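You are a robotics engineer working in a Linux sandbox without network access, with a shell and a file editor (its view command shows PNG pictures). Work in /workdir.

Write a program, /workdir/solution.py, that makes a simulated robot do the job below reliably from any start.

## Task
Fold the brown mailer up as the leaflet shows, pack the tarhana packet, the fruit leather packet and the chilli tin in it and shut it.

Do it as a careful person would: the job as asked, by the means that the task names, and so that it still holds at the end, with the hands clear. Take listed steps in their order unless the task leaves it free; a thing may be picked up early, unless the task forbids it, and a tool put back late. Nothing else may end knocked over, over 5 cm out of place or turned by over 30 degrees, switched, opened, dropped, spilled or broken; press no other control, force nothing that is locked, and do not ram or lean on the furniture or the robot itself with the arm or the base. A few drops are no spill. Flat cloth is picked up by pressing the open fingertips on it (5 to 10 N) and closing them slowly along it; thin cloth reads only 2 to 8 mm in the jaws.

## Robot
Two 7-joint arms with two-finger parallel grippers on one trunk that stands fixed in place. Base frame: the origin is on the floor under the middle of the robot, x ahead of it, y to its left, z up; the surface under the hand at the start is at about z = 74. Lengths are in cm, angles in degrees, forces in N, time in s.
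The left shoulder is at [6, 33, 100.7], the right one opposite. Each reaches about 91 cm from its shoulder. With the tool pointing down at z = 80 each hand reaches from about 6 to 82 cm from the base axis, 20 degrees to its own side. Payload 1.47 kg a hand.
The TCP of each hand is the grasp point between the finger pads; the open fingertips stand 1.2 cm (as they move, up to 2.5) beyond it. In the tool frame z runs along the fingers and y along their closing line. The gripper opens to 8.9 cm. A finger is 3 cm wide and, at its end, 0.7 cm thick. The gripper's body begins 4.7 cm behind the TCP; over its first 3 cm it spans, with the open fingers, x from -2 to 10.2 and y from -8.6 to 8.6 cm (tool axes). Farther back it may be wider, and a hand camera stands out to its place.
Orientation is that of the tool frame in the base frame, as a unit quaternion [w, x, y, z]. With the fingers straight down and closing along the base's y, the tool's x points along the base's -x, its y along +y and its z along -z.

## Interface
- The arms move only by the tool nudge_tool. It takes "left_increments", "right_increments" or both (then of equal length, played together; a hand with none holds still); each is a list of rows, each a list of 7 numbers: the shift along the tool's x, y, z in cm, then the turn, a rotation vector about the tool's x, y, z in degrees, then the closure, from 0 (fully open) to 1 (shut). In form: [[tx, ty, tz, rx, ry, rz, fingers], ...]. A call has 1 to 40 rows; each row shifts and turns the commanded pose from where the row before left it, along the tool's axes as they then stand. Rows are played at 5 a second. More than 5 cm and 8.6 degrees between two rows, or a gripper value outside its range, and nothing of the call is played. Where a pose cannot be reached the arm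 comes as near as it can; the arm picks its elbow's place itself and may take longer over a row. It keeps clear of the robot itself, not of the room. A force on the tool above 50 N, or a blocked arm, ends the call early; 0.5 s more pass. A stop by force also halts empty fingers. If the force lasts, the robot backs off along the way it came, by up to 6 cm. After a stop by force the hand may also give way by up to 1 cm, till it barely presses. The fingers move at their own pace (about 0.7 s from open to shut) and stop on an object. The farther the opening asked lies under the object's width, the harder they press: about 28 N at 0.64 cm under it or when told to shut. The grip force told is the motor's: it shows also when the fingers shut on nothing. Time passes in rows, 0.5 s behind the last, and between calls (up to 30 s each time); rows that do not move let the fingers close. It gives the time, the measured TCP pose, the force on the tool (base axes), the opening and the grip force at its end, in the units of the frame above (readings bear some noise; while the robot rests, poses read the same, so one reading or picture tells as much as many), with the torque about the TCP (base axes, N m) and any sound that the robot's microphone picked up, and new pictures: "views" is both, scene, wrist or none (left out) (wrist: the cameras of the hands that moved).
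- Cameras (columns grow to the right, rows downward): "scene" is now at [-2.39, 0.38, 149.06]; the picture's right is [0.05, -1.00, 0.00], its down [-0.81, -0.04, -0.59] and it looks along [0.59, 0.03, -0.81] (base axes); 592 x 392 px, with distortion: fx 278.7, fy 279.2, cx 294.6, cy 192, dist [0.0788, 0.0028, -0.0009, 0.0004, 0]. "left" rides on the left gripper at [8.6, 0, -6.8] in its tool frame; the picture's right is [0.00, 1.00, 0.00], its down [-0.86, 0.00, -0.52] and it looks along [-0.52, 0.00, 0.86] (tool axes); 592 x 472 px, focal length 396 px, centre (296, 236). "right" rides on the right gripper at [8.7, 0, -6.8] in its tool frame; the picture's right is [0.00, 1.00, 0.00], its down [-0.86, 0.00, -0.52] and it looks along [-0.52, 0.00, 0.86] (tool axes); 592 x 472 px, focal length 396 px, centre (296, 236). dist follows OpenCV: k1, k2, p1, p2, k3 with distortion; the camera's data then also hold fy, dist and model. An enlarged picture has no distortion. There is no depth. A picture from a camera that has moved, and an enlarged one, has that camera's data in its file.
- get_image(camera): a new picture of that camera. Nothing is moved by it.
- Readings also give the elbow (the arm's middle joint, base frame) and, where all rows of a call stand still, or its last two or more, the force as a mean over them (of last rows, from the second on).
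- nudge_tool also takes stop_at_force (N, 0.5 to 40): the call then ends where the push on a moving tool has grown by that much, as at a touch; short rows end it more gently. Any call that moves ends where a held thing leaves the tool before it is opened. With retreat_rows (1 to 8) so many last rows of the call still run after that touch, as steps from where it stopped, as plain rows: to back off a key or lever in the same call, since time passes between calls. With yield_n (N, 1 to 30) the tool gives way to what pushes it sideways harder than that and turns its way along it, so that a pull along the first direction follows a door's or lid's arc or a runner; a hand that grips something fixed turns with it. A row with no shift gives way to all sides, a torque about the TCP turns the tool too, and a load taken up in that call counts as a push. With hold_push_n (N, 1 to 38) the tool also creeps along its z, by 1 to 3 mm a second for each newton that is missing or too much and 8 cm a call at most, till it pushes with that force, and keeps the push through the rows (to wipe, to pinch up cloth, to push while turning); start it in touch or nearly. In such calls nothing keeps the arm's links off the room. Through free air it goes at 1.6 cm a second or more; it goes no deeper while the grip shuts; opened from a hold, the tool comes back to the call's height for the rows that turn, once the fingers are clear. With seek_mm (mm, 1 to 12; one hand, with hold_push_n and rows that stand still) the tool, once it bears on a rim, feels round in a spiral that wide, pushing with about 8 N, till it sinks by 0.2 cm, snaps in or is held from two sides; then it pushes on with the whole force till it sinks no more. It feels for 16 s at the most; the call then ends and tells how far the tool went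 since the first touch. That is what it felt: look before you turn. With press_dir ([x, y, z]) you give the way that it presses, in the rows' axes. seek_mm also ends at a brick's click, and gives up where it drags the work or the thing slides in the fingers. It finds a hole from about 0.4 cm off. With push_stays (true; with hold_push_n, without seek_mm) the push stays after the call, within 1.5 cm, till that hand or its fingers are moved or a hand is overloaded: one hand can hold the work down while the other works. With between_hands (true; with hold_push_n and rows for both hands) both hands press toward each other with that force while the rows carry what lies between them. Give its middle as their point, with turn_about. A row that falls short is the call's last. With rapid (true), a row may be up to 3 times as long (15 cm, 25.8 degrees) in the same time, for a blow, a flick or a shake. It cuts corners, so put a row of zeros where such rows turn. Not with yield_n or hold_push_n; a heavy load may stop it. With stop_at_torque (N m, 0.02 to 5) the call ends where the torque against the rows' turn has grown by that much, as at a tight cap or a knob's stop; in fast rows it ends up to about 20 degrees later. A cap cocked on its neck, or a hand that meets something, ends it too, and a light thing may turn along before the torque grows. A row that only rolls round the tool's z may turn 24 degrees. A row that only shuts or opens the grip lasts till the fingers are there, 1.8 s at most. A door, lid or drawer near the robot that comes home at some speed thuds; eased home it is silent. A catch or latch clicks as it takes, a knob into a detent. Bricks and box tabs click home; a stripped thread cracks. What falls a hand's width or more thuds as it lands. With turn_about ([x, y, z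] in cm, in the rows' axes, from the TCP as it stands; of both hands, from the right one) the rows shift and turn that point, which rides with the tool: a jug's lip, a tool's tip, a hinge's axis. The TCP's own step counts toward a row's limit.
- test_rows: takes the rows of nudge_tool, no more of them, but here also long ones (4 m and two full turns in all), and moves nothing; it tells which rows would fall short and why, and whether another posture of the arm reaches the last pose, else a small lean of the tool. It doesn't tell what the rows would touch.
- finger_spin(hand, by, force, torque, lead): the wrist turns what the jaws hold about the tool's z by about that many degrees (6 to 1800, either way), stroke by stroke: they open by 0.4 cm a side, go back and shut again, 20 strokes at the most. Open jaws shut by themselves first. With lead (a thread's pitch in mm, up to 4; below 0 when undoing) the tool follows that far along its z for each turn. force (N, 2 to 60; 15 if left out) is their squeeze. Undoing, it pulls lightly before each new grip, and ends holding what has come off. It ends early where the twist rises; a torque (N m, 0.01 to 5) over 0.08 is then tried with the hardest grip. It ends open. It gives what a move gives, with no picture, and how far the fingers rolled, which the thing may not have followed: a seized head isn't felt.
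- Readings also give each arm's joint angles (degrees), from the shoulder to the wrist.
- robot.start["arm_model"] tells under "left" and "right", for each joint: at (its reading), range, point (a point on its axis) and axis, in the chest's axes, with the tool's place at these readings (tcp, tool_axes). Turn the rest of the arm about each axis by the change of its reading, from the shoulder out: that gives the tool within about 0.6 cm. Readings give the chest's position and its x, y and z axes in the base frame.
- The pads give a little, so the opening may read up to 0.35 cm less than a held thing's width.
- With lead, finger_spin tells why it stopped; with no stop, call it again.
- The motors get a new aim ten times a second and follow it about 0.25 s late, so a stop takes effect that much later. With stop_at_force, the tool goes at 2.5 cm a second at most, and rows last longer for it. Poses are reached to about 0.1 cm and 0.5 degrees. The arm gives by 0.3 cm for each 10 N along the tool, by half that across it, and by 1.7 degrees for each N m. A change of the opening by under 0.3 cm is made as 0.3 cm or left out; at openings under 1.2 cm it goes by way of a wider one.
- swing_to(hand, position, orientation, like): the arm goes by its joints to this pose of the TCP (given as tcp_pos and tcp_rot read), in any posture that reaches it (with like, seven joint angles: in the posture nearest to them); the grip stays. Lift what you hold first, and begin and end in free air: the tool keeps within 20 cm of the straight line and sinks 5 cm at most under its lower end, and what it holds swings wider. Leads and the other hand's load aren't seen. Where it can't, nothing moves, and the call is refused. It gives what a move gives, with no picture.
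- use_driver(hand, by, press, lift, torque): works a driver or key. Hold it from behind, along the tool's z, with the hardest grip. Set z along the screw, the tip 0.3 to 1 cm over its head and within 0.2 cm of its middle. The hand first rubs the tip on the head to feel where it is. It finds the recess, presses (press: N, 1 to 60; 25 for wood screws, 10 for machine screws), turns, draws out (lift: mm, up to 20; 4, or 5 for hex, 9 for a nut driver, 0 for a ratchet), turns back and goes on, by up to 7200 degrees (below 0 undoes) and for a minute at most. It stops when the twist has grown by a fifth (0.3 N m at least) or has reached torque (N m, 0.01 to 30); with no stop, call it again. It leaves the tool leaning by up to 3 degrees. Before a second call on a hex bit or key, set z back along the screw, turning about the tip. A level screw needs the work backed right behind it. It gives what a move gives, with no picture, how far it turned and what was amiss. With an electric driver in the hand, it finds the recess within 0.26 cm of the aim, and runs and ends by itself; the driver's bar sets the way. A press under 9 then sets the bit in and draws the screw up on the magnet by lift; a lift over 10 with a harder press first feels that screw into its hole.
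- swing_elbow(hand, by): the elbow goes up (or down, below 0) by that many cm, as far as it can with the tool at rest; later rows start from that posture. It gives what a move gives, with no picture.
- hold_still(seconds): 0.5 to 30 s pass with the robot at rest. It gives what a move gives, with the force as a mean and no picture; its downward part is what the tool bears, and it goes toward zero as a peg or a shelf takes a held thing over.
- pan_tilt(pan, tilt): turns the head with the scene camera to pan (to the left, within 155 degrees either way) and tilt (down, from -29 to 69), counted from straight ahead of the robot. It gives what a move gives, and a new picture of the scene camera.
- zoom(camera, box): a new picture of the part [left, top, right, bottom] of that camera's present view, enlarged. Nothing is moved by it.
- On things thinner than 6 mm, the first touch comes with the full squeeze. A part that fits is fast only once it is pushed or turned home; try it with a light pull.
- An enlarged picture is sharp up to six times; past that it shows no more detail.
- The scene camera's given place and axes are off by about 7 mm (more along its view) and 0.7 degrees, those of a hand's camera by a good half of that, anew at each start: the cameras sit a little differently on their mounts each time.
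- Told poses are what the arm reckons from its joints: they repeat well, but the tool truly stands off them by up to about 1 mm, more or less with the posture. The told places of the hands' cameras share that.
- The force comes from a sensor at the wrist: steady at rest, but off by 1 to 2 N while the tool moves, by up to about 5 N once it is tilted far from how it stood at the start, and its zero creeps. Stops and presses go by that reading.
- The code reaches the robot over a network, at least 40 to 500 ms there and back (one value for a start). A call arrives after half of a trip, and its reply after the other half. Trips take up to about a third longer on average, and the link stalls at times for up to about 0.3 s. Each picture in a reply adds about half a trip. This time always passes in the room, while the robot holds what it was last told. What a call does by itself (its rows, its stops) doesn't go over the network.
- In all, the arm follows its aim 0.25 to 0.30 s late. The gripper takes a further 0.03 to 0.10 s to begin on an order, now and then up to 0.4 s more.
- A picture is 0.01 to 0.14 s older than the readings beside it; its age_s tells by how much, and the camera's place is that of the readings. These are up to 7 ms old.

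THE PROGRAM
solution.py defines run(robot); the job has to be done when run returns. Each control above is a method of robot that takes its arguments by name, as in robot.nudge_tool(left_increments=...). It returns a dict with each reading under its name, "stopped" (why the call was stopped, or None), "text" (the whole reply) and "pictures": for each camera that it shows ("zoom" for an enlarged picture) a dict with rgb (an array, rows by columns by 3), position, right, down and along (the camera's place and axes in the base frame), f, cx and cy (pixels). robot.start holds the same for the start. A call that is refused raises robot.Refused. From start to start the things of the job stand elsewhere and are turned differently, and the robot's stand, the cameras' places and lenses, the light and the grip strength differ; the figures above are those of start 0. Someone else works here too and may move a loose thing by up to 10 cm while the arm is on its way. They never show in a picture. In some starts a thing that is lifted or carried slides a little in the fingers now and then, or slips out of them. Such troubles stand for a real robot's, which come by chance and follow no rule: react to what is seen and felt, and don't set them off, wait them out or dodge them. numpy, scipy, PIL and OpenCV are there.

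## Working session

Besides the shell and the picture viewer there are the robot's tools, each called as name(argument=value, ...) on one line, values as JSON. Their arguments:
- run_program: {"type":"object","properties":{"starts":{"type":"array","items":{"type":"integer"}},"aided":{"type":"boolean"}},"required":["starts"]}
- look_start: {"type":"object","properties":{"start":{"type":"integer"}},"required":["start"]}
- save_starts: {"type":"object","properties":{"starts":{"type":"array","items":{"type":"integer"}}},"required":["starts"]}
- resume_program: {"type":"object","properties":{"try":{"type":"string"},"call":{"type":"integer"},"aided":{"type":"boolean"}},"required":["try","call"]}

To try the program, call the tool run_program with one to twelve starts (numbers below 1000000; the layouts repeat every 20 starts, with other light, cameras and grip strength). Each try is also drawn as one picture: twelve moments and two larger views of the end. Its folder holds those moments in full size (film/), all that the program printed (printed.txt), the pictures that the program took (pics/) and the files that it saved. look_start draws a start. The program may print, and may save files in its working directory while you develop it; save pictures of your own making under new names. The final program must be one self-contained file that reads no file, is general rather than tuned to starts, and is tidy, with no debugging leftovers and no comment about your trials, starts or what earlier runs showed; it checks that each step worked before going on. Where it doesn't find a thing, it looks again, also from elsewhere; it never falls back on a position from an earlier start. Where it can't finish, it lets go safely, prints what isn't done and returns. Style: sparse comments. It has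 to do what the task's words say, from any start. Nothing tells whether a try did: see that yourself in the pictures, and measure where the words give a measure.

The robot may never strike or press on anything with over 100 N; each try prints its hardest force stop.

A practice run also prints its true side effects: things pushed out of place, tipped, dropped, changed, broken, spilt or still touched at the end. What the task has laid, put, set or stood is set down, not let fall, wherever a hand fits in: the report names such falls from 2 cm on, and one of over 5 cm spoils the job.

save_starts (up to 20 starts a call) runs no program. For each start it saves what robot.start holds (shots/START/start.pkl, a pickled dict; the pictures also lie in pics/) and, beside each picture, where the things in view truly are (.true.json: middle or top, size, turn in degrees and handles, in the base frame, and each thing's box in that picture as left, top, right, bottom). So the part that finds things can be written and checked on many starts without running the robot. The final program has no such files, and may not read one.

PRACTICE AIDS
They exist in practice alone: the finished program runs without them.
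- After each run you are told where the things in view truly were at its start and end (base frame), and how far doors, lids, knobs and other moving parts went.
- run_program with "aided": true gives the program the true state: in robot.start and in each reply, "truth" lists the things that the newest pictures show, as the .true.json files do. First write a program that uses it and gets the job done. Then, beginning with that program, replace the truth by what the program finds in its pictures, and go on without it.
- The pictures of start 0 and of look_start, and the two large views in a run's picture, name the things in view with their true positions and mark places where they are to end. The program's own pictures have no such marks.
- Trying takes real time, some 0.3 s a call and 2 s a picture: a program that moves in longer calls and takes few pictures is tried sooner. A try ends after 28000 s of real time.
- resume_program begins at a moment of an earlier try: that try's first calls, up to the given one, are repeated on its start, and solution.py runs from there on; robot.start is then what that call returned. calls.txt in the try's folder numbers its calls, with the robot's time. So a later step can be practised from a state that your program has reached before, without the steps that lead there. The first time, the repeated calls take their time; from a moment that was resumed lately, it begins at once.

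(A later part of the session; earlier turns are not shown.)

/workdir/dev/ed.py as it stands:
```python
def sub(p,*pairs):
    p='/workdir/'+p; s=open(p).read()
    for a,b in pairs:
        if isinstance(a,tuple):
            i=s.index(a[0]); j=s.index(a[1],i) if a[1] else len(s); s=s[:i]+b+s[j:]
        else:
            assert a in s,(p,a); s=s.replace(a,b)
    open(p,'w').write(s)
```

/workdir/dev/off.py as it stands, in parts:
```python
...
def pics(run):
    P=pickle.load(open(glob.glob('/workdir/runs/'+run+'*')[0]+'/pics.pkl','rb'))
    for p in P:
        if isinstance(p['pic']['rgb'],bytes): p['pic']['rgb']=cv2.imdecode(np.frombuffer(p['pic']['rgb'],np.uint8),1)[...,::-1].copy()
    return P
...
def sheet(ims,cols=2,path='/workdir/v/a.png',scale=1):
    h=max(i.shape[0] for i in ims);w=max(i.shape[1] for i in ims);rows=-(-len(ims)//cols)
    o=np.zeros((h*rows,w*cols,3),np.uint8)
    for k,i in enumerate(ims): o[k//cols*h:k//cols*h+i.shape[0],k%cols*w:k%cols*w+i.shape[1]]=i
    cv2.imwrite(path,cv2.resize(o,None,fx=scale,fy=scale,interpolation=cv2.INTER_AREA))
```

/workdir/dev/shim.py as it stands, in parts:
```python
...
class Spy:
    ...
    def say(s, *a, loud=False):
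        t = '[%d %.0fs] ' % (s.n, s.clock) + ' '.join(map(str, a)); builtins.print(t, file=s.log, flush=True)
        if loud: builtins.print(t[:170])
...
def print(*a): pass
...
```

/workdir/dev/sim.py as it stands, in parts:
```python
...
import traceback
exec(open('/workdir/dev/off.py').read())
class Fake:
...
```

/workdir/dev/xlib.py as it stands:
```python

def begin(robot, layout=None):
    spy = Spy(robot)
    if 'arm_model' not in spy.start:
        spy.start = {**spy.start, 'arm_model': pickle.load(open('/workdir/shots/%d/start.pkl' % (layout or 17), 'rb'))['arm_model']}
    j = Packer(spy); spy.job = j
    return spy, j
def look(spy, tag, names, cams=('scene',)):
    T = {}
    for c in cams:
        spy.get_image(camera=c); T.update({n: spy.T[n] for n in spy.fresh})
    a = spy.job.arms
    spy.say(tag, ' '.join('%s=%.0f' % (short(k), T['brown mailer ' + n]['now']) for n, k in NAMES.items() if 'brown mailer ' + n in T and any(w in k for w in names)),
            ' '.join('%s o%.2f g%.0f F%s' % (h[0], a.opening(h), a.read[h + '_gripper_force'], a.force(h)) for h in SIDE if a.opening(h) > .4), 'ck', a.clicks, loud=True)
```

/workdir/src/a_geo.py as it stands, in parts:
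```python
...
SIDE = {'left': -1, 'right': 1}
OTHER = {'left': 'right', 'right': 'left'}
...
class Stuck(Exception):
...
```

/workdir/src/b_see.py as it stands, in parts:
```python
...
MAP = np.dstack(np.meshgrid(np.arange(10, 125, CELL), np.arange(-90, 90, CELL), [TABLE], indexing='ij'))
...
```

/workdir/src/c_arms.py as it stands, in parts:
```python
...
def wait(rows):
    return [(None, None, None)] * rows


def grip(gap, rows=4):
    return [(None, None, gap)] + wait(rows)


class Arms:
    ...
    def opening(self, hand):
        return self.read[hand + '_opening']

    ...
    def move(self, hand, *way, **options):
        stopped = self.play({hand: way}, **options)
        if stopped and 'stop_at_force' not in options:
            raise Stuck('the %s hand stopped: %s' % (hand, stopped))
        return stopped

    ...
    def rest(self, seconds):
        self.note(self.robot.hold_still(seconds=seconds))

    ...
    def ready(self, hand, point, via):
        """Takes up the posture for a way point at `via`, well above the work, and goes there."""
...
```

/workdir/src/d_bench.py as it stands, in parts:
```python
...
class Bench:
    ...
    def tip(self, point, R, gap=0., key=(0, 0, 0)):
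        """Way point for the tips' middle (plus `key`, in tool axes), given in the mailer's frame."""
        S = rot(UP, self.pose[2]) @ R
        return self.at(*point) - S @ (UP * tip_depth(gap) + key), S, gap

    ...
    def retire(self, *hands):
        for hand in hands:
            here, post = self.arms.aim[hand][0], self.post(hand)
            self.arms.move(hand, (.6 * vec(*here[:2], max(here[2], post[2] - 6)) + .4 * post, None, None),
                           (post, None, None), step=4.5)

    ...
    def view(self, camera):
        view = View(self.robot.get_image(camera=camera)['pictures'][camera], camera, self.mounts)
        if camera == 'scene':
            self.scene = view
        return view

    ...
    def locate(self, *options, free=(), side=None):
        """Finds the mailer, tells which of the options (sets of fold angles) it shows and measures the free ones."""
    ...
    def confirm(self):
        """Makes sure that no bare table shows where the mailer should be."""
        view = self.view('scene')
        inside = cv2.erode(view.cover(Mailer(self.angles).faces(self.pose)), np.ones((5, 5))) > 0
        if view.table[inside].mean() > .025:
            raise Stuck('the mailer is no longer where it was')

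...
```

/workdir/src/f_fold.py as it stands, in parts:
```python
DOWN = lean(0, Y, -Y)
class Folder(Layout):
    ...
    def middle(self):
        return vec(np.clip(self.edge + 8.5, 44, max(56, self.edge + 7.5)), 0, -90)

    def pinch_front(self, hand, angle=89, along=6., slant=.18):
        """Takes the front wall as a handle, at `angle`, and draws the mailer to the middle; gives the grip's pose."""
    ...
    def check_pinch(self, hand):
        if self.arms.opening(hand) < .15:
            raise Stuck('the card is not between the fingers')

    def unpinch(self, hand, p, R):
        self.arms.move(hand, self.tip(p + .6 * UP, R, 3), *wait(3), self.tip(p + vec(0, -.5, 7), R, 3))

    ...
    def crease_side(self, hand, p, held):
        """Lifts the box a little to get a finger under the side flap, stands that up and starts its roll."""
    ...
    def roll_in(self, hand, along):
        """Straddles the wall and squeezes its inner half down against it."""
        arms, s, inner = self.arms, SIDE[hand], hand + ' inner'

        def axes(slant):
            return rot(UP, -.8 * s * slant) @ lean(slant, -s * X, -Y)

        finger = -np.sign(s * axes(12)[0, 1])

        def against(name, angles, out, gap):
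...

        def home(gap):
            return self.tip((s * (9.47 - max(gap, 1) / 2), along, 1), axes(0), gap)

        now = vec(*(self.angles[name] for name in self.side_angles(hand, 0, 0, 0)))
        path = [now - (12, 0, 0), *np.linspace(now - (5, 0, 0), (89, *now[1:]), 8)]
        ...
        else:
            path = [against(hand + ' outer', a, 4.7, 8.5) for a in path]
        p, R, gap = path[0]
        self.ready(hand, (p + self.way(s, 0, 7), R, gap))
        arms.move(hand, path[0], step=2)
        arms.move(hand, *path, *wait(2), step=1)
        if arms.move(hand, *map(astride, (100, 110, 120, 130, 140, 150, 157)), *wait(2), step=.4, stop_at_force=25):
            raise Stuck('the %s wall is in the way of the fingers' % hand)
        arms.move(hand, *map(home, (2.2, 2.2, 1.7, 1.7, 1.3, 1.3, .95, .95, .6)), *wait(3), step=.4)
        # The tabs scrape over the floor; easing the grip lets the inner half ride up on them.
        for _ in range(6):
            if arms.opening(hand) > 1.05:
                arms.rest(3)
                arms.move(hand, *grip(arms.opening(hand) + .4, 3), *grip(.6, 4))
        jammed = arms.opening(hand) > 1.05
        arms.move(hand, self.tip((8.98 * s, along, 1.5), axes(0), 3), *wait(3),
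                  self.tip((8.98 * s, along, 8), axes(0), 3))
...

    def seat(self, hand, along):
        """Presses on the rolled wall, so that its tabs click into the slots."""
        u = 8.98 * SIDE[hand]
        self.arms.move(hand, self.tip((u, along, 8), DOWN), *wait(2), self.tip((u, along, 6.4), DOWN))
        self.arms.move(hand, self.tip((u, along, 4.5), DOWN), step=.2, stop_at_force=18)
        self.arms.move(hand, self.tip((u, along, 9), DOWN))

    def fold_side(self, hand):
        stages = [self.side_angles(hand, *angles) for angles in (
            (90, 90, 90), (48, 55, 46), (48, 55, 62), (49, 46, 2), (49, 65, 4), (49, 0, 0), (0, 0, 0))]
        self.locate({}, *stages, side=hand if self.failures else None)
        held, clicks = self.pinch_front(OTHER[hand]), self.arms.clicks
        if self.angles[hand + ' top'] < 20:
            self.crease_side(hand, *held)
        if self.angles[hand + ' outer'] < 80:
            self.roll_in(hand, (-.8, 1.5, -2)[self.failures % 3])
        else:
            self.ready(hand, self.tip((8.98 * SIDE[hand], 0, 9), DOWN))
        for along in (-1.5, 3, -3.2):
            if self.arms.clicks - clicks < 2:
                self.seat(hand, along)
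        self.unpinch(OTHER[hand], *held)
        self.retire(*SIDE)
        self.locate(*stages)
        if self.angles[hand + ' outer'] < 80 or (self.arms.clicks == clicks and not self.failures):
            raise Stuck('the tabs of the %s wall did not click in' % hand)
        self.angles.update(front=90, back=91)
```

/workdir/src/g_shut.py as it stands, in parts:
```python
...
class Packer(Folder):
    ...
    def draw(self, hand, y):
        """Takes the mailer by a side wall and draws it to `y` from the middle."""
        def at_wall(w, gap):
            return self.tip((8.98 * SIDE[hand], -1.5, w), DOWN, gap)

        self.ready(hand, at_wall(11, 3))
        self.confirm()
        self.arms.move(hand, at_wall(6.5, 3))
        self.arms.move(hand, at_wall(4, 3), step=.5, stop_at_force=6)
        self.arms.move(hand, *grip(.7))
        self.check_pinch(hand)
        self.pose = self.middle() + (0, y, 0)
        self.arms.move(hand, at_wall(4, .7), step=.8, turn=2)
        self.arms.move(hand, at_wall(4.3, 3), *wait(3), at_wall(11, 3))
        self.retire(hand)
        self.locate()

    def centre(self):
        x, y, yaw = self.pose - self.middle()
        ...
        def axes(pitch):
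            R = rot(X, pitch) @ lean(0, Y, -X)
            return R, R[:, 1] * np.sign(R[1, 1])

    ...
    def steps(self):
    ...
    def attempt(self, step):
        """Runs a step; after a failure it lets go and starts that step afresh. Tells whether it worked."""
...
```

```bash
cd /workdir; awk -F'[][ ]' '$2>=268 && $2<=345' runs/068_start338/log.txt | cut -c1-170 | sed 's/\[ *-\?[0-9]\+ \+-\?[0-9]\+ \+-\?[0-9]\+ .*\]//' 
```

```text
[268 569s]     fold_side/pinch_front r e [-0.  -0.1  0. ] F [-0.3  0.4 -0.5] o 4.0 0.0  
[269 570s]     fold_side/pinch_front r e [-0.  -0.   0.1] F [0.  1.3 0.8] o 0.28 25.2  
[270 572s]     fold_side/pinch_front r e [-0.1 -0.1  0.1] F [-0.1  1.4  1.2] o 0.28 25.0  
[271 573s]     crease_side/ready/ready l e [0. 0. 0.] F [0.3 0.2 0. ] o 4.48 0.1  
[273 577s]     crease_side/ready/ready l e [ 0.  0. -0.] F [0.9 0.3 0.1] o 4.48 0.1  
[274 579s]     fold_side/crease_side r e [-0.1  0.1 -0.2] F [ 0.2  0.6 -1. ] o 0.28 24.9  
[275 582s]     fold_side/crease_side l e [-0. -0.  0.] F [0.9 0.4 0. ] o 4.48 0.2  
[276 583s]     fold_side/crease_side r e [0.  0.1 0.1] F [-0.8  0.2  3.7] o 0.28 24.7  
[277 592s]     fold_side/crease_side l e [ 0.  -0.   0.1] F [1.1 1.3 2.3] o 4.48 0.1  
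[278 593s]     fold_side/crease_side l e [-0.   0.   0.1] F [0.6 0.7 2.4] o 4.48 0.1  
[279 597s]     fold_side/crease_side l e [ 0.  0. -0.] F [ 0.8  0.2 -0.2] o 4.48 0.1  
[280 598s]     fold_side/crease_side l e [-0. -0. -0.] F [ 0.8  0.3 -0.3] o 4.48 0.0  
[281 600s]     roll_in/ready/ready l e [ 0.1 -0.  -0. ] F [ 0.9  0.3 -0.1] o 6.24 0.2  
[283 609s]     roll_in/ready/ready l e [-0.1  0.1 -0. ] F [0.5 0.1 0.5] o 6.24 0.0  
[284 610s]     fold_side/roll_in l e [-0.1 -0.   0. ] F [0.5 0.2 0.1] o 6.24 0.1  
[285 616s]     fold_side/roll_in l e [ 0.1 -0.   0.1] F [0.1 0.  1.4] o 6.24 0.4  
[286 620s] STOP fold_side/roll_in stopped in row 15 (left hand): the held thing left the tool; the commanded pose is now the measured one
[286 620s]     fold_side/roll_in l e [0.2 0.  0.2] F [-0.1  0.5  0.9] o 3.08 1.8  
[287 621s]     fold_side/roll_in l e [0.2 0.  0.2] F [0.4 0.2 3.2] o 3.04 1.2  
[287 621s]     fold_side/roll_in r e [-0.  -0.1 -0. ] F [-2.  -1.5  1.9] o 0.28 25.4  
[288 624s]     fold_side/roll_in l e [0.2 0.2 0.3] F [1. 3. 6.] o 1.04 10.3  
[289 627s]     fold_side/roll_in l e [-0.  0. -0.] F [-0.2  0.2  0.2] o 2.96 0.0  
[290 628s]     fold_side/seat l e [ 0.  -0.   0.1] F [0.3 0.2 0.2] o 0.0 22.7  
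[291 630s]     fold_side/seat l e [ 0.1 -0.1  1.5] F [-0.2  1.5  2.2] o 0.0 22.6  
[292 632s]     fold_side/seat l e [-0.1  0.1 -0. ] F [0.3 0.3 0.3] o 0.0 22.3  
[293 633s]     fold_side/seat l e [-0.1  0.1 -0. ] F [-0.6  0.1  0.9] o 0.0 22.9  
[294 636s]     fold_side/seat l e [0.  0.  1.5] F [-1.2  0.9  2.6] o 0.0 22.7  
[295 636s]     fold_side/seat l e [-0.1  0.2 -0.1] F [-0.3 -0.2 -0.2] o 0.0 22.9  
[296 638s]     fold_side/seat l e [-0.1  0.1 -0. ] F [ 0.   0.2 -0.2] o 0.0 22.1  
[297 641s]     fold_side/seat l e [-0.  -0.   1.5] F [-0.5  1.   1.9] o 0.0 22.6  
[298 642s]     fold_side/seat l e [-0.   0.1 -0.1] F [0.2 0.2 0.2] o 0.0 23.0  
[299 644s]     fold_side/unpinch r e [-0. -0. -0.] F [-0.1  0.7 -0.6] o 3.0 0.0  
[300 646s]     fold_side/retire l e [ 0.   0.1 -0.1] F [ 0.4 -0.1  0.1] o 0.0 22.8  
[301 648s]     fold_side/retire r e [-0. -0. -0.] F [-0.1  1.  -0.2] o 3.0 0.0  
[302 648s] locate pose [ 46.6   0.2 -90.4] (B91 lid0) F=90 lfe=88 lbe=88 lo=90 lt=90 li=90 rfe=88 rbe=88 ro=90 rt=90 ri=90
[302 648s] FAILED fold_side left Stuck('the tabs of the left wall did not click in') 
[303 649s]     let_go/retire l e [ 0. -0.  0.] F [ 0.  -0.1  0.2] o 0.0 22.7  
[304 650s]     let_go/retire r e [0.1 0.  0. ] F [-0.2  0.6 -0.3] o 3.0 0.1  
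[305 652s]     side_view/ready/ready l e [ 0. -0.  0.] F [0.3 0.2 0.3] o 8.88 0.0  
[307 658s]     side_view/ready/ready l e [0.  0.2 0.1] F [0.6 0.4 0.2] o 8.88 0.0  
[310 659s] locate pose [ 46.6   0.2 -90.5] (B91 lid0) F=90 lfe=88 lbe=88 lo=90 lt=90 li=90 rfe=88 rbe=88 ro=90 rt=90 ri=90
[311 661s]     pinch_front/ready/ready r e [-0.1  0.   0. ] F [-0.1  0.3 -0.1] o 4.0 0.1  
[313 665s]     pinch_front/ready/ready r e [ 0.2 -0.1  0.1] F [ 0.1  0.2 -0.2] o 4.0 0.1  
[315 666s]     fold_side/pinch_front r e [0.2 0.  0.1] F [-0.1  0.3 -0.6] o 4.0 0.0  
[316 668s]     fold_side/pinch_front r e [ 0.2 -0.   0.1] F [0.1 0.7 0. ] o 0.28 25.0  
[317 669s]     fold_side/pinch_front r e [ 0.2 -0.   0.1] F [-0.2  0.2 -0.4] o 0.28 25.3  
[318 671s]     fold_side/ready/ready l e [ 0.1 -0.1 -0.1] F [ 0.5  0.2 -0.1] o 0.0 20.3  
[320 678s]     fold_side/ready/ready l e [ 0. -0.  0.] F [ 0.  -0.4  0.2] o 0.0 20.5  
[321 679s]     fold_side/seat l e [ 0.1 -0.  -0. ] F [0.2 0.4 0.2] o 0.0 20.5  
[322 682s]     fold_side/seat l e [ 0.1 -0.1  1.5] F [-0.5  1.2  2.7] o 0.0 20.3  
[323 683s]     fold_side/seat l e [-0.1  0.1 -0. ] F [ 0.3  0.4 -0.1] o 0.0 20.5  
[324 684s]     fold_side/seat l e [-0.1  0.1 -0.1] F [-0.7  0.3  0.7] o 0.0 20.4  
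[325 687s]     fold_side/seat l e [0.  0.  1.5] F [-1.1  0.3  3. ] o 0.0 20.0  
[326 688s]     fold_side/seat l e [-0.1  0.1 -0. ] F [0.  0.6 0.3] o 0.0 20.8  
[327 690s]     fold_side/seat l e [-0.1 -0.  -0.1] F [0.4 0.  0. ] o 0.0 20.5  
[328 692s]     fold_side/seat l e [ 0.  -0.   1.5] F [-0.8  0.9  3.2] o 0.0 20.6  
[329 693s]     fold_side/seat l e [-0.1  0.  -0. ] F [0.2 0.  0.3] o 0.0 19.8  
[330 695s]     fold_side/unpinch r e [-0.  0. -0.] F [-0.4  0.2 -0.5] o 3.0 0.1  
[331 698s]     fold_side/retire l e [ 0.1 -0.1 -0.1] F [-0.2 -0.1 -0.1] o 0.0 20.4  
[332 700s]     fold_side/retire r e [-0.1  0.2 -0.1] F [-0.2  0.5 -0.3] o 3.0 0.0  
[333 700s] locate pose [ 46.7  -0.2 -90.4] (B91 lid0) F=90 lfe=88 lbe=88 lo=90 lt=90 li=90 rfe=88 rbe=88 ro=90 rt=90 ri=90
[333 700s] == fold_side left True pose [ 46.7  -0.2 -90.4] (B91 lid0) F=90 lfe=88 lbe=88 lo=90 lt=90 li=90 rfe=88 rbe=88 ro=90 rt=90 ri=90
[334 700s] locate pose [ 46.7  -0.1 -90.3] (B91 lid0) F=90 lfe=88 lbe=88 lo=90 lt=90 li=90 rfe=88 rbe=88 ro=90 rt=90 ri=90
[335 700s] seek chilli tin [ 48.9 -45.2   0. ] None
[337 707s]     pack/fetch/pick r e [-0.  -0.1  0. ] F [ 0.   0.3 -0.3] o 8.88 0.1  
[339 708s]     fetch/pick/grasp r e [ 0.  -0.1  0. ] F [0.2 0.3 0. ] o 7.64 0.0  
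[340 711s]     fetch/pick/grasp r e [-0.  -0.1 -0.1] F [-0.1  0.5 -0.2] o 7.6 0.0  
[341 714s]     fetch/pick/grasp r e [ 0.  -0.1 -0. ] F [ 0.   0.1 -0.4] o 5.12 18.0  
[341 714s] pick chilli tin right [ 49.1 -45.4   3.8] None
[342 714s]     pack/fetch r e [-0.  -0.1 -0.1] F [ 0.3  0.  -1.3] o 5.12 17.9  
[343 720s]     pack/fetch/travel r e [ 0.1 -0.1 -0.2] F [ 0.2  0.5 -0.9] o 5.12 18.3  
[345 723s]     pack/fetch r e [ 0.2 -0.1 -0.2] F [-0.2  0.9 -0.8] o 5.12 18.0  
```

```bash
cd /workdir && cat > /tmp/a.py <<'E'
exec(open('dev/off.py').read())
P=pics('068_start338'); ims=[]
for p in P:
    if 295<=p['n']<=476 and p['cam']!='scene':
        if p['cam']=='zoom' and p['n']>330 and 'locate' not in p['fn'] : continue
        if p['cam']!='zoom' and p['n']>330: continue
        im=p['pic']['rgb'][...,::-1].copy(); cv2.putText(im,'%d %s'%(p['n'],p['stage']),(5,25),0,.8,(0,255,255),2); ims.append(cv2.resize(im,(592,392)))
print(len(ims)); sheet(ims[:20],4,scale=.6)
E
python3 /tmp/a.py
```

```text
16
```

View /workdir/v/a.png

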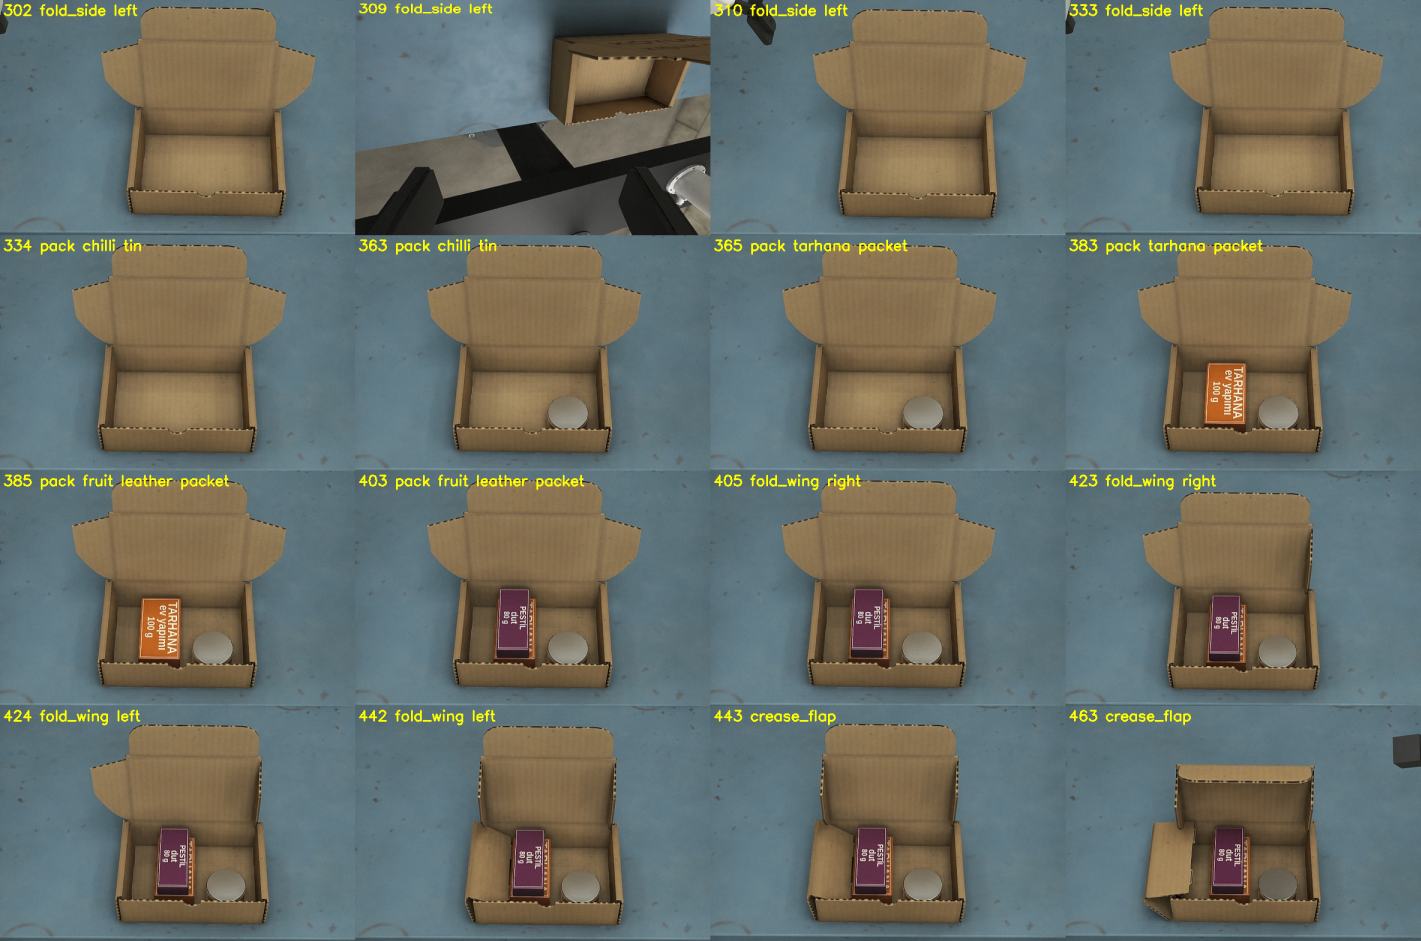

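```bash
cd /workdir && for r in runs/06[78]_* runs/057_*; do echo -n "$r: "; grep "fold_side/roll_in\|heard\|fold_side/seat" $r/log.txt | awk '/heard/{printf "CLICK(%s) ", ($0~/click, click/?2:1); next} /roll_in/{for(i=1;i<=NF;i++) if($i=="o" && $(i+1)>0.5 && $(i+1)<2.0) printf "%s/%s ", $(i+1), $(i+2)} /seat/{n++; if(n%3==1) printf "s "}'; echo; done; cat dev/x2.py | head -30; cat build.py
```

```text
runs/067_start300: 0.93/19.4 s CLICK(2) 0.93/10.5 s CLICK(2) 
runs/067_start301: 0.92/20.2 s CLICK(2) 1.32/16.7 0.92/17.5 s CLICK(2) 
runs/067_start302: 0.92/18.2 s CLICK(2) 0.92/12.3 s CLICK(2) 
runs/067_start303: 
runs/067_start304: 0.92/8.8 s CLICK(2) 0.92/8.1 s CLICK(2) 
runs/067_start305: 0.96/10.0 s CLICK(2) 0.96/8.5 s CLICK(2) 
runs/067_start306: 0.92/11.0 s CLICK(2) 0.92/18.4 s CLICK(2) 
runs/067_start307: 0.93/18.7 s CLICK(2) 0.93/15.5 s CLICK(2) 
runs/067_start308: 0.94/19.5 s CLICK(2) 0.97/7.6 s CLICK(2) 
runs/067_start309: 0.94/9.3 s CLICK(2) CLICK(2) 0.94/11.9 
runs/067_start310: 0.96/14.4 s CLICK(2) 0.92/12.3 s CLICK(2) 
runs/067_start311: 0.92/13.3 s CLICK(2) 0.92/19.3 s CLICK(2) 
runs/068_start303: 0.92/12.5 s CLICK(2) 1.92/24.5 CLICK(2) 0.97/18.4 
runs/068_start312: 0.94/12.5 s CLICK(2) 0.91/19.1 s CLICK(2) 
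runs/068_start313: 1.35/18.4 0.97/8.6 s CLICK(2) 0.97/8.5 s CLICK(2) 
runs/068_start314: 0.91/8.7 s CLICK(2) 0.91/11.0 s CLICK(2) 
runs/068_start315: 0.92/19.1 s CLICK(2) 1.6/18.5 0.92/16.3 s CLICK(2) 
runs/068_start316: 0.97/11.6 s CLICK(2) 1.35/20.4 0.97/9.1 s CLICK(2) 
runs/068_start317: 1.08/10.6 0.96/8.3 s CLICK(2) 0.93/19.1 s CLICK(2) 
runs/068_start318: 1.76/21.6 0.92/16.6 s CLICK(2) 0.92/17.1 s CLICK(2) 
runs/068_start319: 0.92/11.7 s CLICK(2) 0.92/9.0 s CLICK(2) 
runs/068_start334: 0.94/19.7 s CLICK(2) 0.94/20.0 s CLICK(2) 
runs/068_start337: 0.92/11.7 s CLICK(2) 0.92/14.2 s CLICK(2) 
runs/068_start338: 1.52/18.2 0.92/9.5 s CLICK(2) 1.04/10.3 s s s s s s 
runs/057_start200: 1.55/21.3 0.92/18.9 s CLICK(2) 1.75/23.8 0.96/18.4 s CLICK(2) 
runs/057_start201: 0.93/18.9 s CLICK(2) 1.05/11.7 s CLICK(2) CLICK(1) 
runs/057_start202: 0.91/11.8 s CLICK(2) CLICK(2) 0.96/19.0 
runs/057_start204: 0.95/18.5 s CLICK(2) 0.92/20.8 s CLICK(2) 
runs/057_start205: 1.6/17.6 0.92/9.9 s CLICK(2) 1.63/20.2 0.92/17.2 s CLICK(2) 
runs/057_start207: 0.91/13.6 s CLICK(2) 0.96/11.7 s CLICK(2) 
runs/057_start209: 0.92/12.3 s CLICK(2) CLICK(2) 0.97/18.3 
runs/057_start211: 0.92/19.2 s CLICK(2) 1.4/17.5 0.92/17.2 s CLICK(2) 
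runs/057_start212: 0.91/10.3 s CLICK(2) 0.91/16.8 s CLICK(2) 
runs/057_start213: 0.92/19.4 s CLICK(2) 1.76/18.1 0.95/9.2 s CLICK(2) 
runs/057_start215: 0.93/11.9 s CLICK(2) 0.93/20.0 s CLICK(2) 
runs/057_start216: 0.92/11.4 s CLICK(2) 1.93/22.1 0.95/9.7 s CLICK(2) 
def run(robot):
    spy, j = begin(robot); arms = j.arms
    hand = max(SIDE, key=arms.opening); s = SIDE[hand]; along = -.8
    j.pose = vec(44 if hand == 'right' else 46.5, 0, -90)
    def axes(slant): return rot(UP, -.8 * s * slant) @ lean(slant, -s * X, -Y)
    finger = -np.sign(s * axes(12)[0, 1])
    inner = hand + ' inner'
    def astride(total):
        top = min(total - 10, 98)
        hinge, out, side, normal = panel(inner, j.side_angles(hand, 90, top, total - top))
        p = hinge + np.interp(total, [105, 150], [3.9, 4.9]) * out - CARD / 2 * normal + along * side
        slant = np.interp(total, [100, 140], [12, 0])
        gap = (9.47 + np.interp(total, [95, 120], [1, .1]) - s * p[0]) / np.cos(np.radians(slant))
        return j.tip(p, axes(slant), gap, (0, finger * gap / 2, 0))
    p, R, g = astride(157); arms.aim[hand] = (p, R); arms.gap[hand] = g; arms.gap[OTHER[hand]] = 0
    N = (hand + ' top', hand + ' inner', hand + ' outer', 'back', 'front'); C = ('scene', OTHER[hand])
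    look(spy, 'start', N, C)
    R = axes(0)
    def at(gap, w=1, R=R): return j.tip((s * (9.47 - max(gap, 1) / 2), along, w), R, gap)
    if ARG == 'A':
        arms.move(hand, *[at(g) for g in (2.2, 2.2, 1.7, 1.7, 1.3, 1.3, .95, .95, .6)], *wait(3), step=.4)
        look(spy, 'sq', N, C)
        arms.rest(4); look(spy, 'rest', N, C)
        for k in range(3):
            o = arms.opening(hand)
            arms.move(hand, (None, None, o + .4), *wait(3)); look(spy, 'loose', N, C)
            arms.move(hand, at(.6), *wait(4)); look(spy, 'again', N, C)
"""build.py [dev [LAST]] ; env PEEK="fn:cams,fn:cams" (cams: scene h left right). No args -> final solution.py"""
import sys,glob,py_compile,os
src=''.join(open(f).read() for f in sorted(glob.glob('/workdir/src/[a-g]_*.py')))
if len(sys.argv)>1:
    peek=dict(p.split(':') for p in os.environ.get('PEEK','').split(',') if p)
    src+='\nLAST,PEEK=%r,%r\n'%((sys.argv[2:]+[None])[0],peek)+open('/workdir/dev/shim.py').read()
if os.environ.get('X'): src+='\nARG=%r\n'%os.environ.get('ARG','')+open('/workdir/dev/xlib.py').read()+open(os.environ['X']).read()
open('/workdir/solution.py','w').write(src); py_compile.compile('/workdir/solution.py',doraise=True)
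```

```bash
cd /workdir && cat dev/xlib.py; cat dev/x4.py
```

```text
def begin(robot, layout=None):
    spy = Spy(robot)
    if 'arm_model' not in spy.start:
        spy.start = {**spy.start, 'arm_model': pickle.load(open('/workdir/shots/%d/start.pkl' % (layout or 17), 'rb'))['arm_model']}
    j = Packer(spy); spy.job = j
    return spy, j
def look(spy, tag, names, cams=('scene',)):
    T = {}
    for c in cams:
        spy.get_image(camera=c); T.update({n: spy.T[n] for n in spy.fresh})
    a = spy.job.arms
    spy.say(tag, ' '.join('%s=%.0f' % (short(k), T['brown mailer ' + n]['now']) for n, k in NAMES.items() if 'brown mailer ' + n in T and any(w in k for w in names)),
            ' '.join('%s o%.2f g%.0f F%s' % (h[0], a.opening(h), a.read[h + '_gripper_force'], a.force(h)) for h in SIDE if a.opening(h) > .4), 'ck', a.clicks, loud=True)
def run(robot):
    spy, j = begin(robot); arms = j.arms
    src, n, drops, more = eval(ARG)
    P = [p for p in pickle.load(open('/workdir/runs/%s/pics.pkl' % src, 'rb')) if p['n'] <= n][-1]
    j.pose, j.edge = P['pose'], P['edge']; j.angles.update(P['angles']); j.mounts.update(P['mounts']); j.angles.update(front=90, back=91); [j.angles.update(j.side_angles(h, 90, 90, 90)) for h in SIDE]
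    j.room = np.where(MAP[..., 0] < j.edge + 38, 20., 0)
    for h in SIDE:
        if arms.gap[h] < .15: arms.gap[h] = 0
    j.view('scene')
    for item in ITEMS: j.seek(item)
    todo = dict(zip(PACKING, drops))
    steps0 = arms.steps
    def steps(hand, way, step, turn):
        out = steps0(hand, way, step, turn)
        if j.load and todo.get(j.load[1]) and 'fetch' in [f.name for f in traceback.extract_stack()[-5:]]:
            us = [abs(((p - j.at(0, 0, 0)) @ rot(UP, j.pose[2]))[0]) for p, _, _ in out]
            d = abs(todo[j.load[1]]); still = todo[j.load[1]] < 0
            if min(us) < d:
                k = next(i for i, u in enumerate(us) if u < d); f = (us[k - 1] - d) / (us[k - 1] - us[k])
                mid = out[k - 1][0] + f * (out[k][0] - out[k - 1][0]); e = unit(out[k][0] - out[k - 1][0])
                R, g = out[k][1:]
                out = [o for o, u in zip(out[:k], us) if u > d + 4.5] + [(mid - 3 * e, R, g), (mid, R, g)] + ([(mid, R, g)] * 4 + [(mid, R, g + 2)] * 6 if still else [(mid + q * e, R, g + .9) for q in (3, 6, 6, 6, 6)])
                out = [o for a, b in zip([(*arms.aim[hand], g)] + out, out) for o in ([((a[0] + b[0]) / 2, R, g)] if np.linalg.norm(a[0] - b[0]) > 4.9 else []) + [b]]
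                todo[j.load[1]] = None
        return out
    arms.steps = steps
    fp = Packer.find_packed
    def find_packed(self, item, level):
        r = fp(self, item, level); spy.say('packed', item.name[:5], r, spy.local(item), loud=True); return r
    Packer.find_packed = find_packed
    try:
        for words, step in j.steps()[9:12 + more]:
            if not j.attempt(step): break
    finally:
        pickle.dump(spy.pics, open('pics.pkl', 'wb')); spy.say('END', spy.stage, loud=True)
```

```bash
cd /workdir && cat > /tmp/e.py <<'E'
exec(open('dev/ed.py').read())
sub('src/f_fold.py',
('''        """Straddles the wall and squeezes its inner half down against it."""''','''        """Straddles the wall and turns its inner half down into the box."""'''),
('''        def home(gap):
            return self.tip((s * (9.47 - max(gap, 1) / 2), along, 1), axes(0), gap)

''',''),
(("        arms.move(hand, *map(home, (2.2,","    def seat("),'''
    def squeeze(self, hand, along):
        """Pinches the foot of the rolled wall, till its tabs stand over their slots."""
        arms, s = self.arms, SIDE[hand]
        arms.move(hand, *[self.tip((s * (9.47 - max(gap, 1) / 2), along, 1), DOWN, gap)
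                          for gap in (2.2, 2.2, 1.7, 1.7, 1.3, 1.3, .95, .95, .6)], *wait(3), step=.4)
        # The tabs scrape over the floor; easing the grip lets the inner half ride up on them.
        for gap in (.6, .6, .6, 0, 0, 0):
            if arms.opening(hand) > 1:
                arms.rest(3)
                arms.move(hand, *grip(arms.opening(hand) + .4, 3), *grip(gap, 4))
        jammed = arms.opening(hand) > 1.1
        arms.move(hand, self.over_wall(hand, along, 1.5, 3), *wait(3), self.over_wall(hand, along, 8, 3))
        if jammed:
            raise Stuck('the %s wall has jammed' % hand)

    def over_wall(self, hand, along, height, gap=0.):
        return self.tip((8.98 * SIDE[hand], along, height), DOWN, gap)

    def straddle(self, hand, along, height):
        self.arms.move(hand, self.over_wall(hand, along, 9, 3), *wait(2), self.over_wall(hand, along, 6.5, 3))
        if self.arms.move(hand, self.over_wall(hand, along, height, 3), step=.5, stop_at_force=8):
            raise Stuck('the fingers do not go over the %s wall' % hand)

'''),
(("        u = 8.98 * SIDE[hand]\n","    def fold_side("),'''        self.arms.move(hand, self.over_wall(hand, along, 8), *wait(2), self.over_wall(hand, along, 6.4))
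        self.arms.move(hand, self.over_wall(hand, along, 4.5), step=.2, stop_at_force=18 + 4 * min(self.failures, 4))
        self.arms.move(hand, self.over_wall(hand, along, 9))

'''),
(("        held, clicks = self.pinch_front(OTHER[hand]), self.arms.clicks","        self.angles.update(front=90, back=91)"),
'''        arms, held = self.arms, self.pinch_front(OTHER[hand])
        if self.angles[hand + ' top'] < 20:
            self.crease_side(hand, *held)
        if self.angles[hand + ' outer'] < 80:
            along, arms.clicks = (-.8, 1.5, -2)[self.failures % 3], 0
            self.roll_in(hand, along)
            self.squeeze(hand, along)
            self.seat(hand, -1.5)
        else:
            self.ready(hand, self.over_wall(hand, 0, 9))
        for along in (-2.5, .5):
            if arms.clicks < 2:
                self.straddle(hand, along, 2.5)
                self.squeeze(hand, along)
                self.seat(hand, along)
        self.unpinch(OTHER[hand], *held)
        self.retire(*SIDE)
        self.locate(*stages)
        if self.angles[hand + ' outer'] < 80 or (not arms.clicks and self.failures < 4):
            raise Stuck('the tabs of the %s wall did not click in' % hand)
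'''))
sub('src/g_shut.py',
(("        def at_wall(w, gap):","        self.retire(hand)\n        self.locate()\n\n    def centre"),
'''        at_wall = partial(self.over_wall, hand, -1.5)
        self.ready(hand, at_wall(11, 3))
        self.confirm()
        self.straddle(hand, -1.5, 4)
        self.arms.move(hand, *grip(.7))
        self.check_pinch(hand)
        self.pose = self.middle() + (0, y, 0)
        self.arms.move(hand, at_wall(4, .7), step=.8, turn=2)
        self.arms.move(hand, at_wall(4.3, 3), *wait(3), at_wall(11, 3))
'''))
E
python3 /tmp/e.py && cat > dev/x5.py <<'E'
def run(robot):
    src, n, first, last = eval(ARG)
    spy, j = begin(robot, int(src.split('start')[1]) % 20); arms = j.arms
    P = [p for p in pickle.load(open('/workdir/runs/%s/pics.pkl' % src, 'rb')) if p['n'] > n][0]
    j.pose, j.edge, j.calibrated = P['pose'], P['edge'], True; j.angles.update(P['angles']); j.mounts.update(P['mounts'])
    j.room = np.where(MAP[..., 0] < j.edge + 38, 20., 0)
    for h in SIDE:
        if arms.gap[h] < .15: arms.gap[h] = 0
    j.view('scene')
    try:
        for words, step in j.steps()[first:last]:
            if not j.attempt(step): break
    finally:
        pickle.dump(spy.pics, open('pics.pkl', 'wb')); spy.say('END', spy.stage, loud=True)
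E
X=dev/x5.py ARG="('068_start338',302,8,9)" python3 build.py dev; sed -n '300,304p' runs/068_start338/calls.txt
```

```text
300 645.6 s nudge_tool
301 647.6 s nudge_tool
302 647.7 s zoom
303 649.4 s nudge_tool
304 650.4 s nudge_tool
```

resume_program(try="068_start338", call=302, aided=true)

```text
start 338: the program ran to its end; ended at 956 s after 174 calls; force stops 0; side effects: none; picture: runs/069_start338/film.png
truly, at the start (base frame, cm): brown mailer middle [51.5, -13.1, 74.1], turned -105.0 degrees; tarhana packet middle [62.7, 30.6, 75.4], turned -21.0 degrees; brown mailer inside top [51.9, -13.2, 74.3], turned -105.0 degrees; fruit leather packet middle [68.8, 8.5, 75.0], turned 23.0 degrees; chilli tin middle [64.9, -38.6, 75.5], turned 152.0 degrees; brown mailer right inner wall middle [46.9, -30.7, 74.1], turned to 0.0 degrees (shut 90.0, open 0.0); brown mailer right wall top middle [47.6, -27.8, 74.1], turned to 0.0 degrees (shut 90.0, open 0.0); brown mailer right outer wall middle [48.4, -24.8, 74.1], turned to 0.0 degrees (shut 90.0, open 0.0); brown mailer right back ear middle [57.0, -26.7, 74.1], turned to 0.0 degrees (shut 90.0, open 0.0); brown mailer right front ear middle [40.0, -22.2, 74.1], turned to -0.0 degrees (shut 90.0, open 0.0); brown mailer right lid wing middle [66.1, -27.5, 74.1], turned to 0.0 degrees (shut 90.0, open 0.0); brown mailer back wall middle [60.1, -15.4, 74.1], turned to -0.0 degrees (shut 90.0, open 0.0); brown mailer front wall middle [42.9, -10.8, 74.1], turned to 0.0 degrees (shut 90.0, open 0.0); brown mailer left front ear middle [46.0, 0.5, 74.1], turned to -0.0 degrees (shut 90.0, open 0.0); brown mailer left inner wall middle [56.2, 4.5, 74.1], turned to 0.0 degrees (shut 90.0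, open 0.0); brown mailer lid middle [68.6, -17.6, 74.1], turned to -0.0 degrees (shut 90.0, open 0.0)
truly, at the end (base frame, cm): brown mailer middle [46.3, 0.0, 74.1], turned -90.0 degrees; tarhana packet middle [50.0, 41.1, 75.4], turned -8.0 degrees; brown mailer inside top [46.7, 0.0, 74.3], turned -90.0 degrees; fruit leather packet middle [63.0, 40.5, 75.0], turned 52.0 degrees; chilli tin middle [48.9, -45.4, 75.5], turned 141.0 degrees; brown mailer left lid wing middle [52.7, 10.2, 85.8], turned to -0.3 degrees (shut 90.0, open 0.0); brown mailer right lid wing middle [52.7, -10.2, 85.8], turned to 0.6 degrees (shut 90.0, open 0.0); brown mailer left wall top middle [46.3, 9.0, 79.6], turned to 91.6 degrees (shut 90.0, open 0.0); brown mailer right wall top middle [46.4, -9.1, 79.7], turned to 85.2 degrees (shut 90.0, open 0.0); brown mailer tuck flap middle [53.0, 0.0, 94.0], turned to 0.0 degrees (shut 90.0, open 0.0); brown mailer left outer wall middle [46.3, 9.3, 76.9], turned to 89.5 degrees (shut 90.0, open 0.0); brown mailer right outer wall middle [46.4, -9.4, 76.9], turned to 89.5 degrees (shut 90.0, open 0.0); brown mailer left front ear middle [42.8, 9.0, 76.8], turned to 89.5 degrees (shut 90.0, open 0.0); brown mailer right front ear middle [42.9, -9.1, 76.8], turned to 89.5 degrees (shut 90.0, open 0.0); brown mailer left inner wall middle [46.3, 8.6, 76.9], turned to 87.7 degrees (shut 90.0, open 0.0); brown mailer right inner wall middle [46.4, -8.7, 77.0], turned to 94.0 degrees (shut 90.0, open 0.0)
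truly, parts that move: brown mailer right inner wall turns from 90 (shut) to 0 (open) degrees: 0 at the start, 0 to 108.3 on the way, 94 at the end; brown mailer right wall top turns from 90 (shut) to 0 (open) degrees: 0 at the start, 0 to 88.9 on the way, 85.2 at the end; brown mailer right outer wall turns from 90 (shut) to 0 (open) degrees: 0 at the start, 0 to 90.5 on the way, 89.5 at the end; brown mailer right back ear turns from 90 (shut) to 0 (open) degrees: 0 at the start, -66 to 145.3 on the way, 89.5 at the end; brown mailer right front ear turns from 90 (shut) to 0 (open) degrees: -0 at the start, -5.7 to 150.5 on the way, 89.5 at the end; brown mailer right lid wing turns from 90 (shut) to 0 (open) degrees: 0 at the start, 0 to 12.5 on the way, 0.6 at the end; brown mailer back wall turns from 90 (shut) to 0 (open) degrees: -0 at the start, -0 to 158.5 on the way, 89.5 at the end; brown mailer front wall turns from 90 (shut) to 0 (open) degrees: 0 at the start, 0 to 137.4 on the way, 89.4 at the end
[30 694s] FAILED fold_side left Stuck('the tabs of the left wall did not click in') 
[66 758s] FAILED fold_side left Stuck('the tabs of the left wall did not click in') 
[102 824s] FAILED fold_side left Stuck('the tabs of the left wall did not click in') 
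[138 889s] FAILED fold_side left Stuck('the tabs of the left wall did not click in') 
[174 955s] END fold_side left
```

```bash
cd /workdir && grep "squeeze\|locate\|heard" runs/069_start338/log.txt | cut -c1-150 | head -14; cat > /tmp/a.py <<'E'
exec(open('dev/off.py').read())
P=pics('069_start338')
for p in P[:3]+P[-1:]: print(p['n'],[(t['name'][13:],t['now']) for t in p['truth'] or [] if 'left' in t['name'] and 'wall' in t['name']])
E
python3 /tmp/a.py
```

```text
[2 0s] locate pose [ 46.6   0.2 -90.1] (B91 lid0) err [-0.   0.1 -0.1] rt=85/90 ri=94/90
[15 664s]     fold_side/squeeze l e [ 0.1  0.  -0. ] F [ 0.5 -2.   0.3] o 0.96 9.7 [  23   16    9  133   -5   31 -144] 
[16 666s]     fold_side/squeeze l e [ 0.   0.1 -0. ] F [ 0.1  0.2 -0.3] o 3.0 0.1 [  22    7   10  131   -3   42 -146] 
[22 680s]     fold_side/squeeze l e [-0.   0.  -0.1] F [ 0.  -1.3  0.1] o 0.96 11.4 [  21   20   10  127   -6   33 -145] 
[23 682s]     fold_side/squeeze l e [-0.   0.  -0.1] F [ 0.2  0.1 -0.1] o 2.96 0.1 [  19   11   11  126   -3   44 -147] 
[30 694s] locate pose [ 46.3  -0.  -89.5] (B91 lid0) err [0.  0.1 0.5] rt=85/90 ri=94/90
[38 704s] locate pose [ 46.3   0.  -89.4] (B91 lid0) err [0.  0.1 0.6] rt=85/90
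[51 729s]     fold_side/squeeze l e [-0.   0.1 -0. ] F [ 0.  -2.3  1.3] o 0.96 10.8 [  24   16    8  133   -4   31 -145] 
[52 732s]     fold_side/squeeze l e [-0.1  0.2 -0. ] F [ 0.  -0.1 -0.2] o 2.96 0.1 [  23    6    9  132   -2   42 -147] 
[58 745s]     fold_side/squeeze l e [ 0.   0.1 -0.1] F [ 0.1 -0.7  0.3] o 0.96 11.4 [  22   20    8  127   -5   34 -146] 
[59 747s]     fold_side/squeeze l e [-0.   0.1 -0.1] F [0.5 0.  0.5] o 2.96 0.1 [  20   11   10  126   -3   44 -148] 
[66 758s] locate pose [ 46.5   0.1 -89.6] (B91 lid0) err [0.  0.1 0.4] rt=85/90 ri=94/90
[74 769s] locate pose [ 46.5   0.1 -89.6] (B91 lid0) err [0.  0.1 0.4] rt=85/90
[87 794s]     fold_side/squeeze l e [-0.1  0.  -0. ] F [0.5 0.6 0.2] o 0.92 16.9 [  24   16    8  133   -3   31 -146] 
1 [('left wall top', 88.7), ('left outer wall', 89.5), ('left inner wall', 90.5)]
2 [('left wall top', 88.7), ('left outer wall', 89.5), ('left inner wall', 90.5)]
6 [('left wall top', 88.7)]
174 [('left wall top', 91.6), ('left outer wall', 89.5), ('left inner wall', 87.7)]
```

```bash
cd /workdir && grep "== fold_side right" runs/068_start338/log.txt | cut -c1-40; cp dev/x5.py dev/x6.py; cat >> dev/x6.py <<'E'
_sq, done_ = Packer.squeeze, set()
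def sq(self, hand, along):
    if hand in done_: return _sq(self, hand, along)
    done_.add(hand); arms, s = self.arms, SIDE[hand]
    arms.move(hand, *[self.tip((s * (9.47 - max(gap, 1) / 2), along, 1), DOWN, gap) for gap in (2.2, 2.2, 1.7, 1.7, 1.4, 1.4, 1.03)], *wait(3), step=.4)
    for _ in range(4):
        if arms.opening(hand) > 1.2: arms.rest(3); arms.move(hand, *grip(arms.opening(hand) + .4, 3), *grip(1.03, 4))
    self.robot.say('short squeeze', arms.opening(hand), loud=True)
    arms.move(hand, self.over_wall(hand, along, 1.5, 3), *wait(3), self.over_wall(hand, along, 8, 3))
Packer.squeeze = sq
E
N=$(grep "== fold_ears right" runs/068_start338/log.txt | sed 's/^\[\([0-9]*\).*/\1/'); echo $N; X=dev/x6.py ARG="('068_start338',$N,7,9)" python3 build.py dev
```

```text
[262 556s] == fold_side right True pose 
227
```

resume_program(try="068_start338", call=227, aided=true)

```text
start 338: the program ran to its end; ended at 688 s after 93 calls; force stops 0; side effects: none; picture: runs/070_start338/film.png
truly, at the start (base frame, cm): brown mailer middle [51.5, -13.1, 74.1], turned -105.0 degrees; tarhana packet middle [62.7, 30.6, 75.4], turned -21.0 degrees; brown mailer inside top [51.9, -13.2, 74.3], turned -105.0 degrees; fruit leather packet middle [68.8, 8.5, 75.0], turned 23.0 degrees; chilli tin middle [64.9, -38.6, 75.5], turned 152.0 degrees; brown mailer right inner wall middle [46.9, -30.7, 74.1], turned to 0.0 degrees (shut 90.0, open 0.0); brown mailer right wall top middle [47.6, -27.8, 74.1], turned to 0.0 degrees (shut 90.0, open 0.0); brown mailer right outer wall middle [48.4, -24.8, 74.1], turned to 0.0 degrees (shut 90.0, open 0.0); brown mailer right back ear middle [57.0, -26.7, 74.1], turned to 0.0 degrees (shut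 90.0, open 0.0); brown mailer right front ear middle [40.0, -22.2, 74.1], turned to -0.0 degrees (shut 90.0, open 0.0); brown mailer right lid wing middle [66.1, -27.5, 74.1], turned to 0.0 degrees (shut 90.0, open 0.0); brown mailer back wall middle [60.1, -15.4, 74.1], turned to -0.0 degrees (shut 90.0, open 0.0); brown mailer front wall middle [42.9, -10.8, 74.1], turned to 0.0 degrees (shut 90.0, open 0.0); brown mailer left front ear middle [46.0, 0.5, 74.1], turned to -0.0 degrees (shut 90.0, open 0.0); brown mailer left inner wall middle [56.2, 4.5, 74.1], turned to 0.0 degrees (shut 90.0, open 0.0); brown mailer lid middle [68.6, -17.6, 74.1], turned to -0.0 degrees (shut 90.0, open 0.0)
truly, at the end (base frame, cm): brown mailer middle [46.4, -0.2, 74.1], turned -90.0 degrees; tarhana packet middle [50.0, 41.1, 75.4], turned -8.0 degrees; brown mailer inside top [46.8, -0.2, 74.3], turned -90.0 degrees; fruit leather packet middle [63.0, 40.5, 75.0], turned 52.0 degrees; chilli tin middle [48.9, -45.4, 75.5], turned 141.0 degrees; brown mailer right lid wing middle [52.7, -10.4, 85.8], turned to 0.6 degrees (shut 90.0, open 0.0); brown mailer left lid wing middle [52.7, 10.0, 85.8], turned to 0.0 degrees (shut 90.0, open 0.0); brown mailer right wall top middle [46.4, -9.2, 79.7], turned to 82.8 degrees (shut 90.0, open 0.0); brown mailer left wall top middle [46.4, 8.8, 79.7], turned to 81.7 degrees (shut 90.0, open 0.0); brown mailer tuck flap middle [52.8, -0.2, 94.0], turned to 0.0 degrees (shut 90.0, open 0.0); brown mailer right outer wall middle [46.4, -9.5, 76.9], turned to 89.5 degrees (shut 90.0, open 0.0); brown mailer right front ear middle [43.0, -9.2, 76.8], turned to 89.5 degrees (shut 90.0, open 0.0); brown mailer left outer wall middle [46.4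, 9.2, 76.9], turned to 89.5 degrees (shut 90.0, open 0.0); brown mailer left front ear middle [42.9, 8.8, 76.8], turned to 89.5 degrees (shut 90.0, open 0.0); brown mailer right inner wall middle [46.4, -8.8, 77.0], turned to 96.4 degrees (shut 90.0, open 0.0); brown mailer left inner wall middle [46.4, 8.5, 77.0], turned to 97.5 degrees (shut 90.0, open 0.0)
truly, parts that move: brown mailer right inner wall turns from 90 (shut) to 0 (open) degrees: 0 at the start, 0 to 109.6 on the way, 96.4 at the end; brown mailer right wall top turns from 90 (shut) to 0 (open) degrees: 0 at the start, 0 to 99 on the way, 82.8 at the end; brown mailer right outer wall turns from 90 (shut) to 0 (open) degrees: 0 at the start, 0 to 90.5 on the way, 89.5 at the end; brown mailer right back ear turns from 90 (shut) to 0 (open) degrees: 0 at the start, -66 to 145.3 on the way, 89.5 at the end; brown mailer right front ear turns from 90 (shut) to 0 (open) degrees: -0 at the start, -5.7 to 150.5 on the way, 89.5 at the end; brown mailer right lid wing turns from 90 (shut) to 0 (open) degrees: 0 at the start, 0 to 12.5 on the way, 0.6 at the end; brown mailer back wall turns from 90 (shut) to 0 (open) degrees: -0 at the start, -0 to 158.5 on the way, 89.2 at the end; brown mailer front wall turns from 90 (shut) to 0 (open) degrees: 0 at the start, 0 to 137.4 on the way, 89.2 at the end
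[32 549s] short squeeze 1.16
[78 660s] short squeeze 1.16
[93 687s] END fold_side left
```

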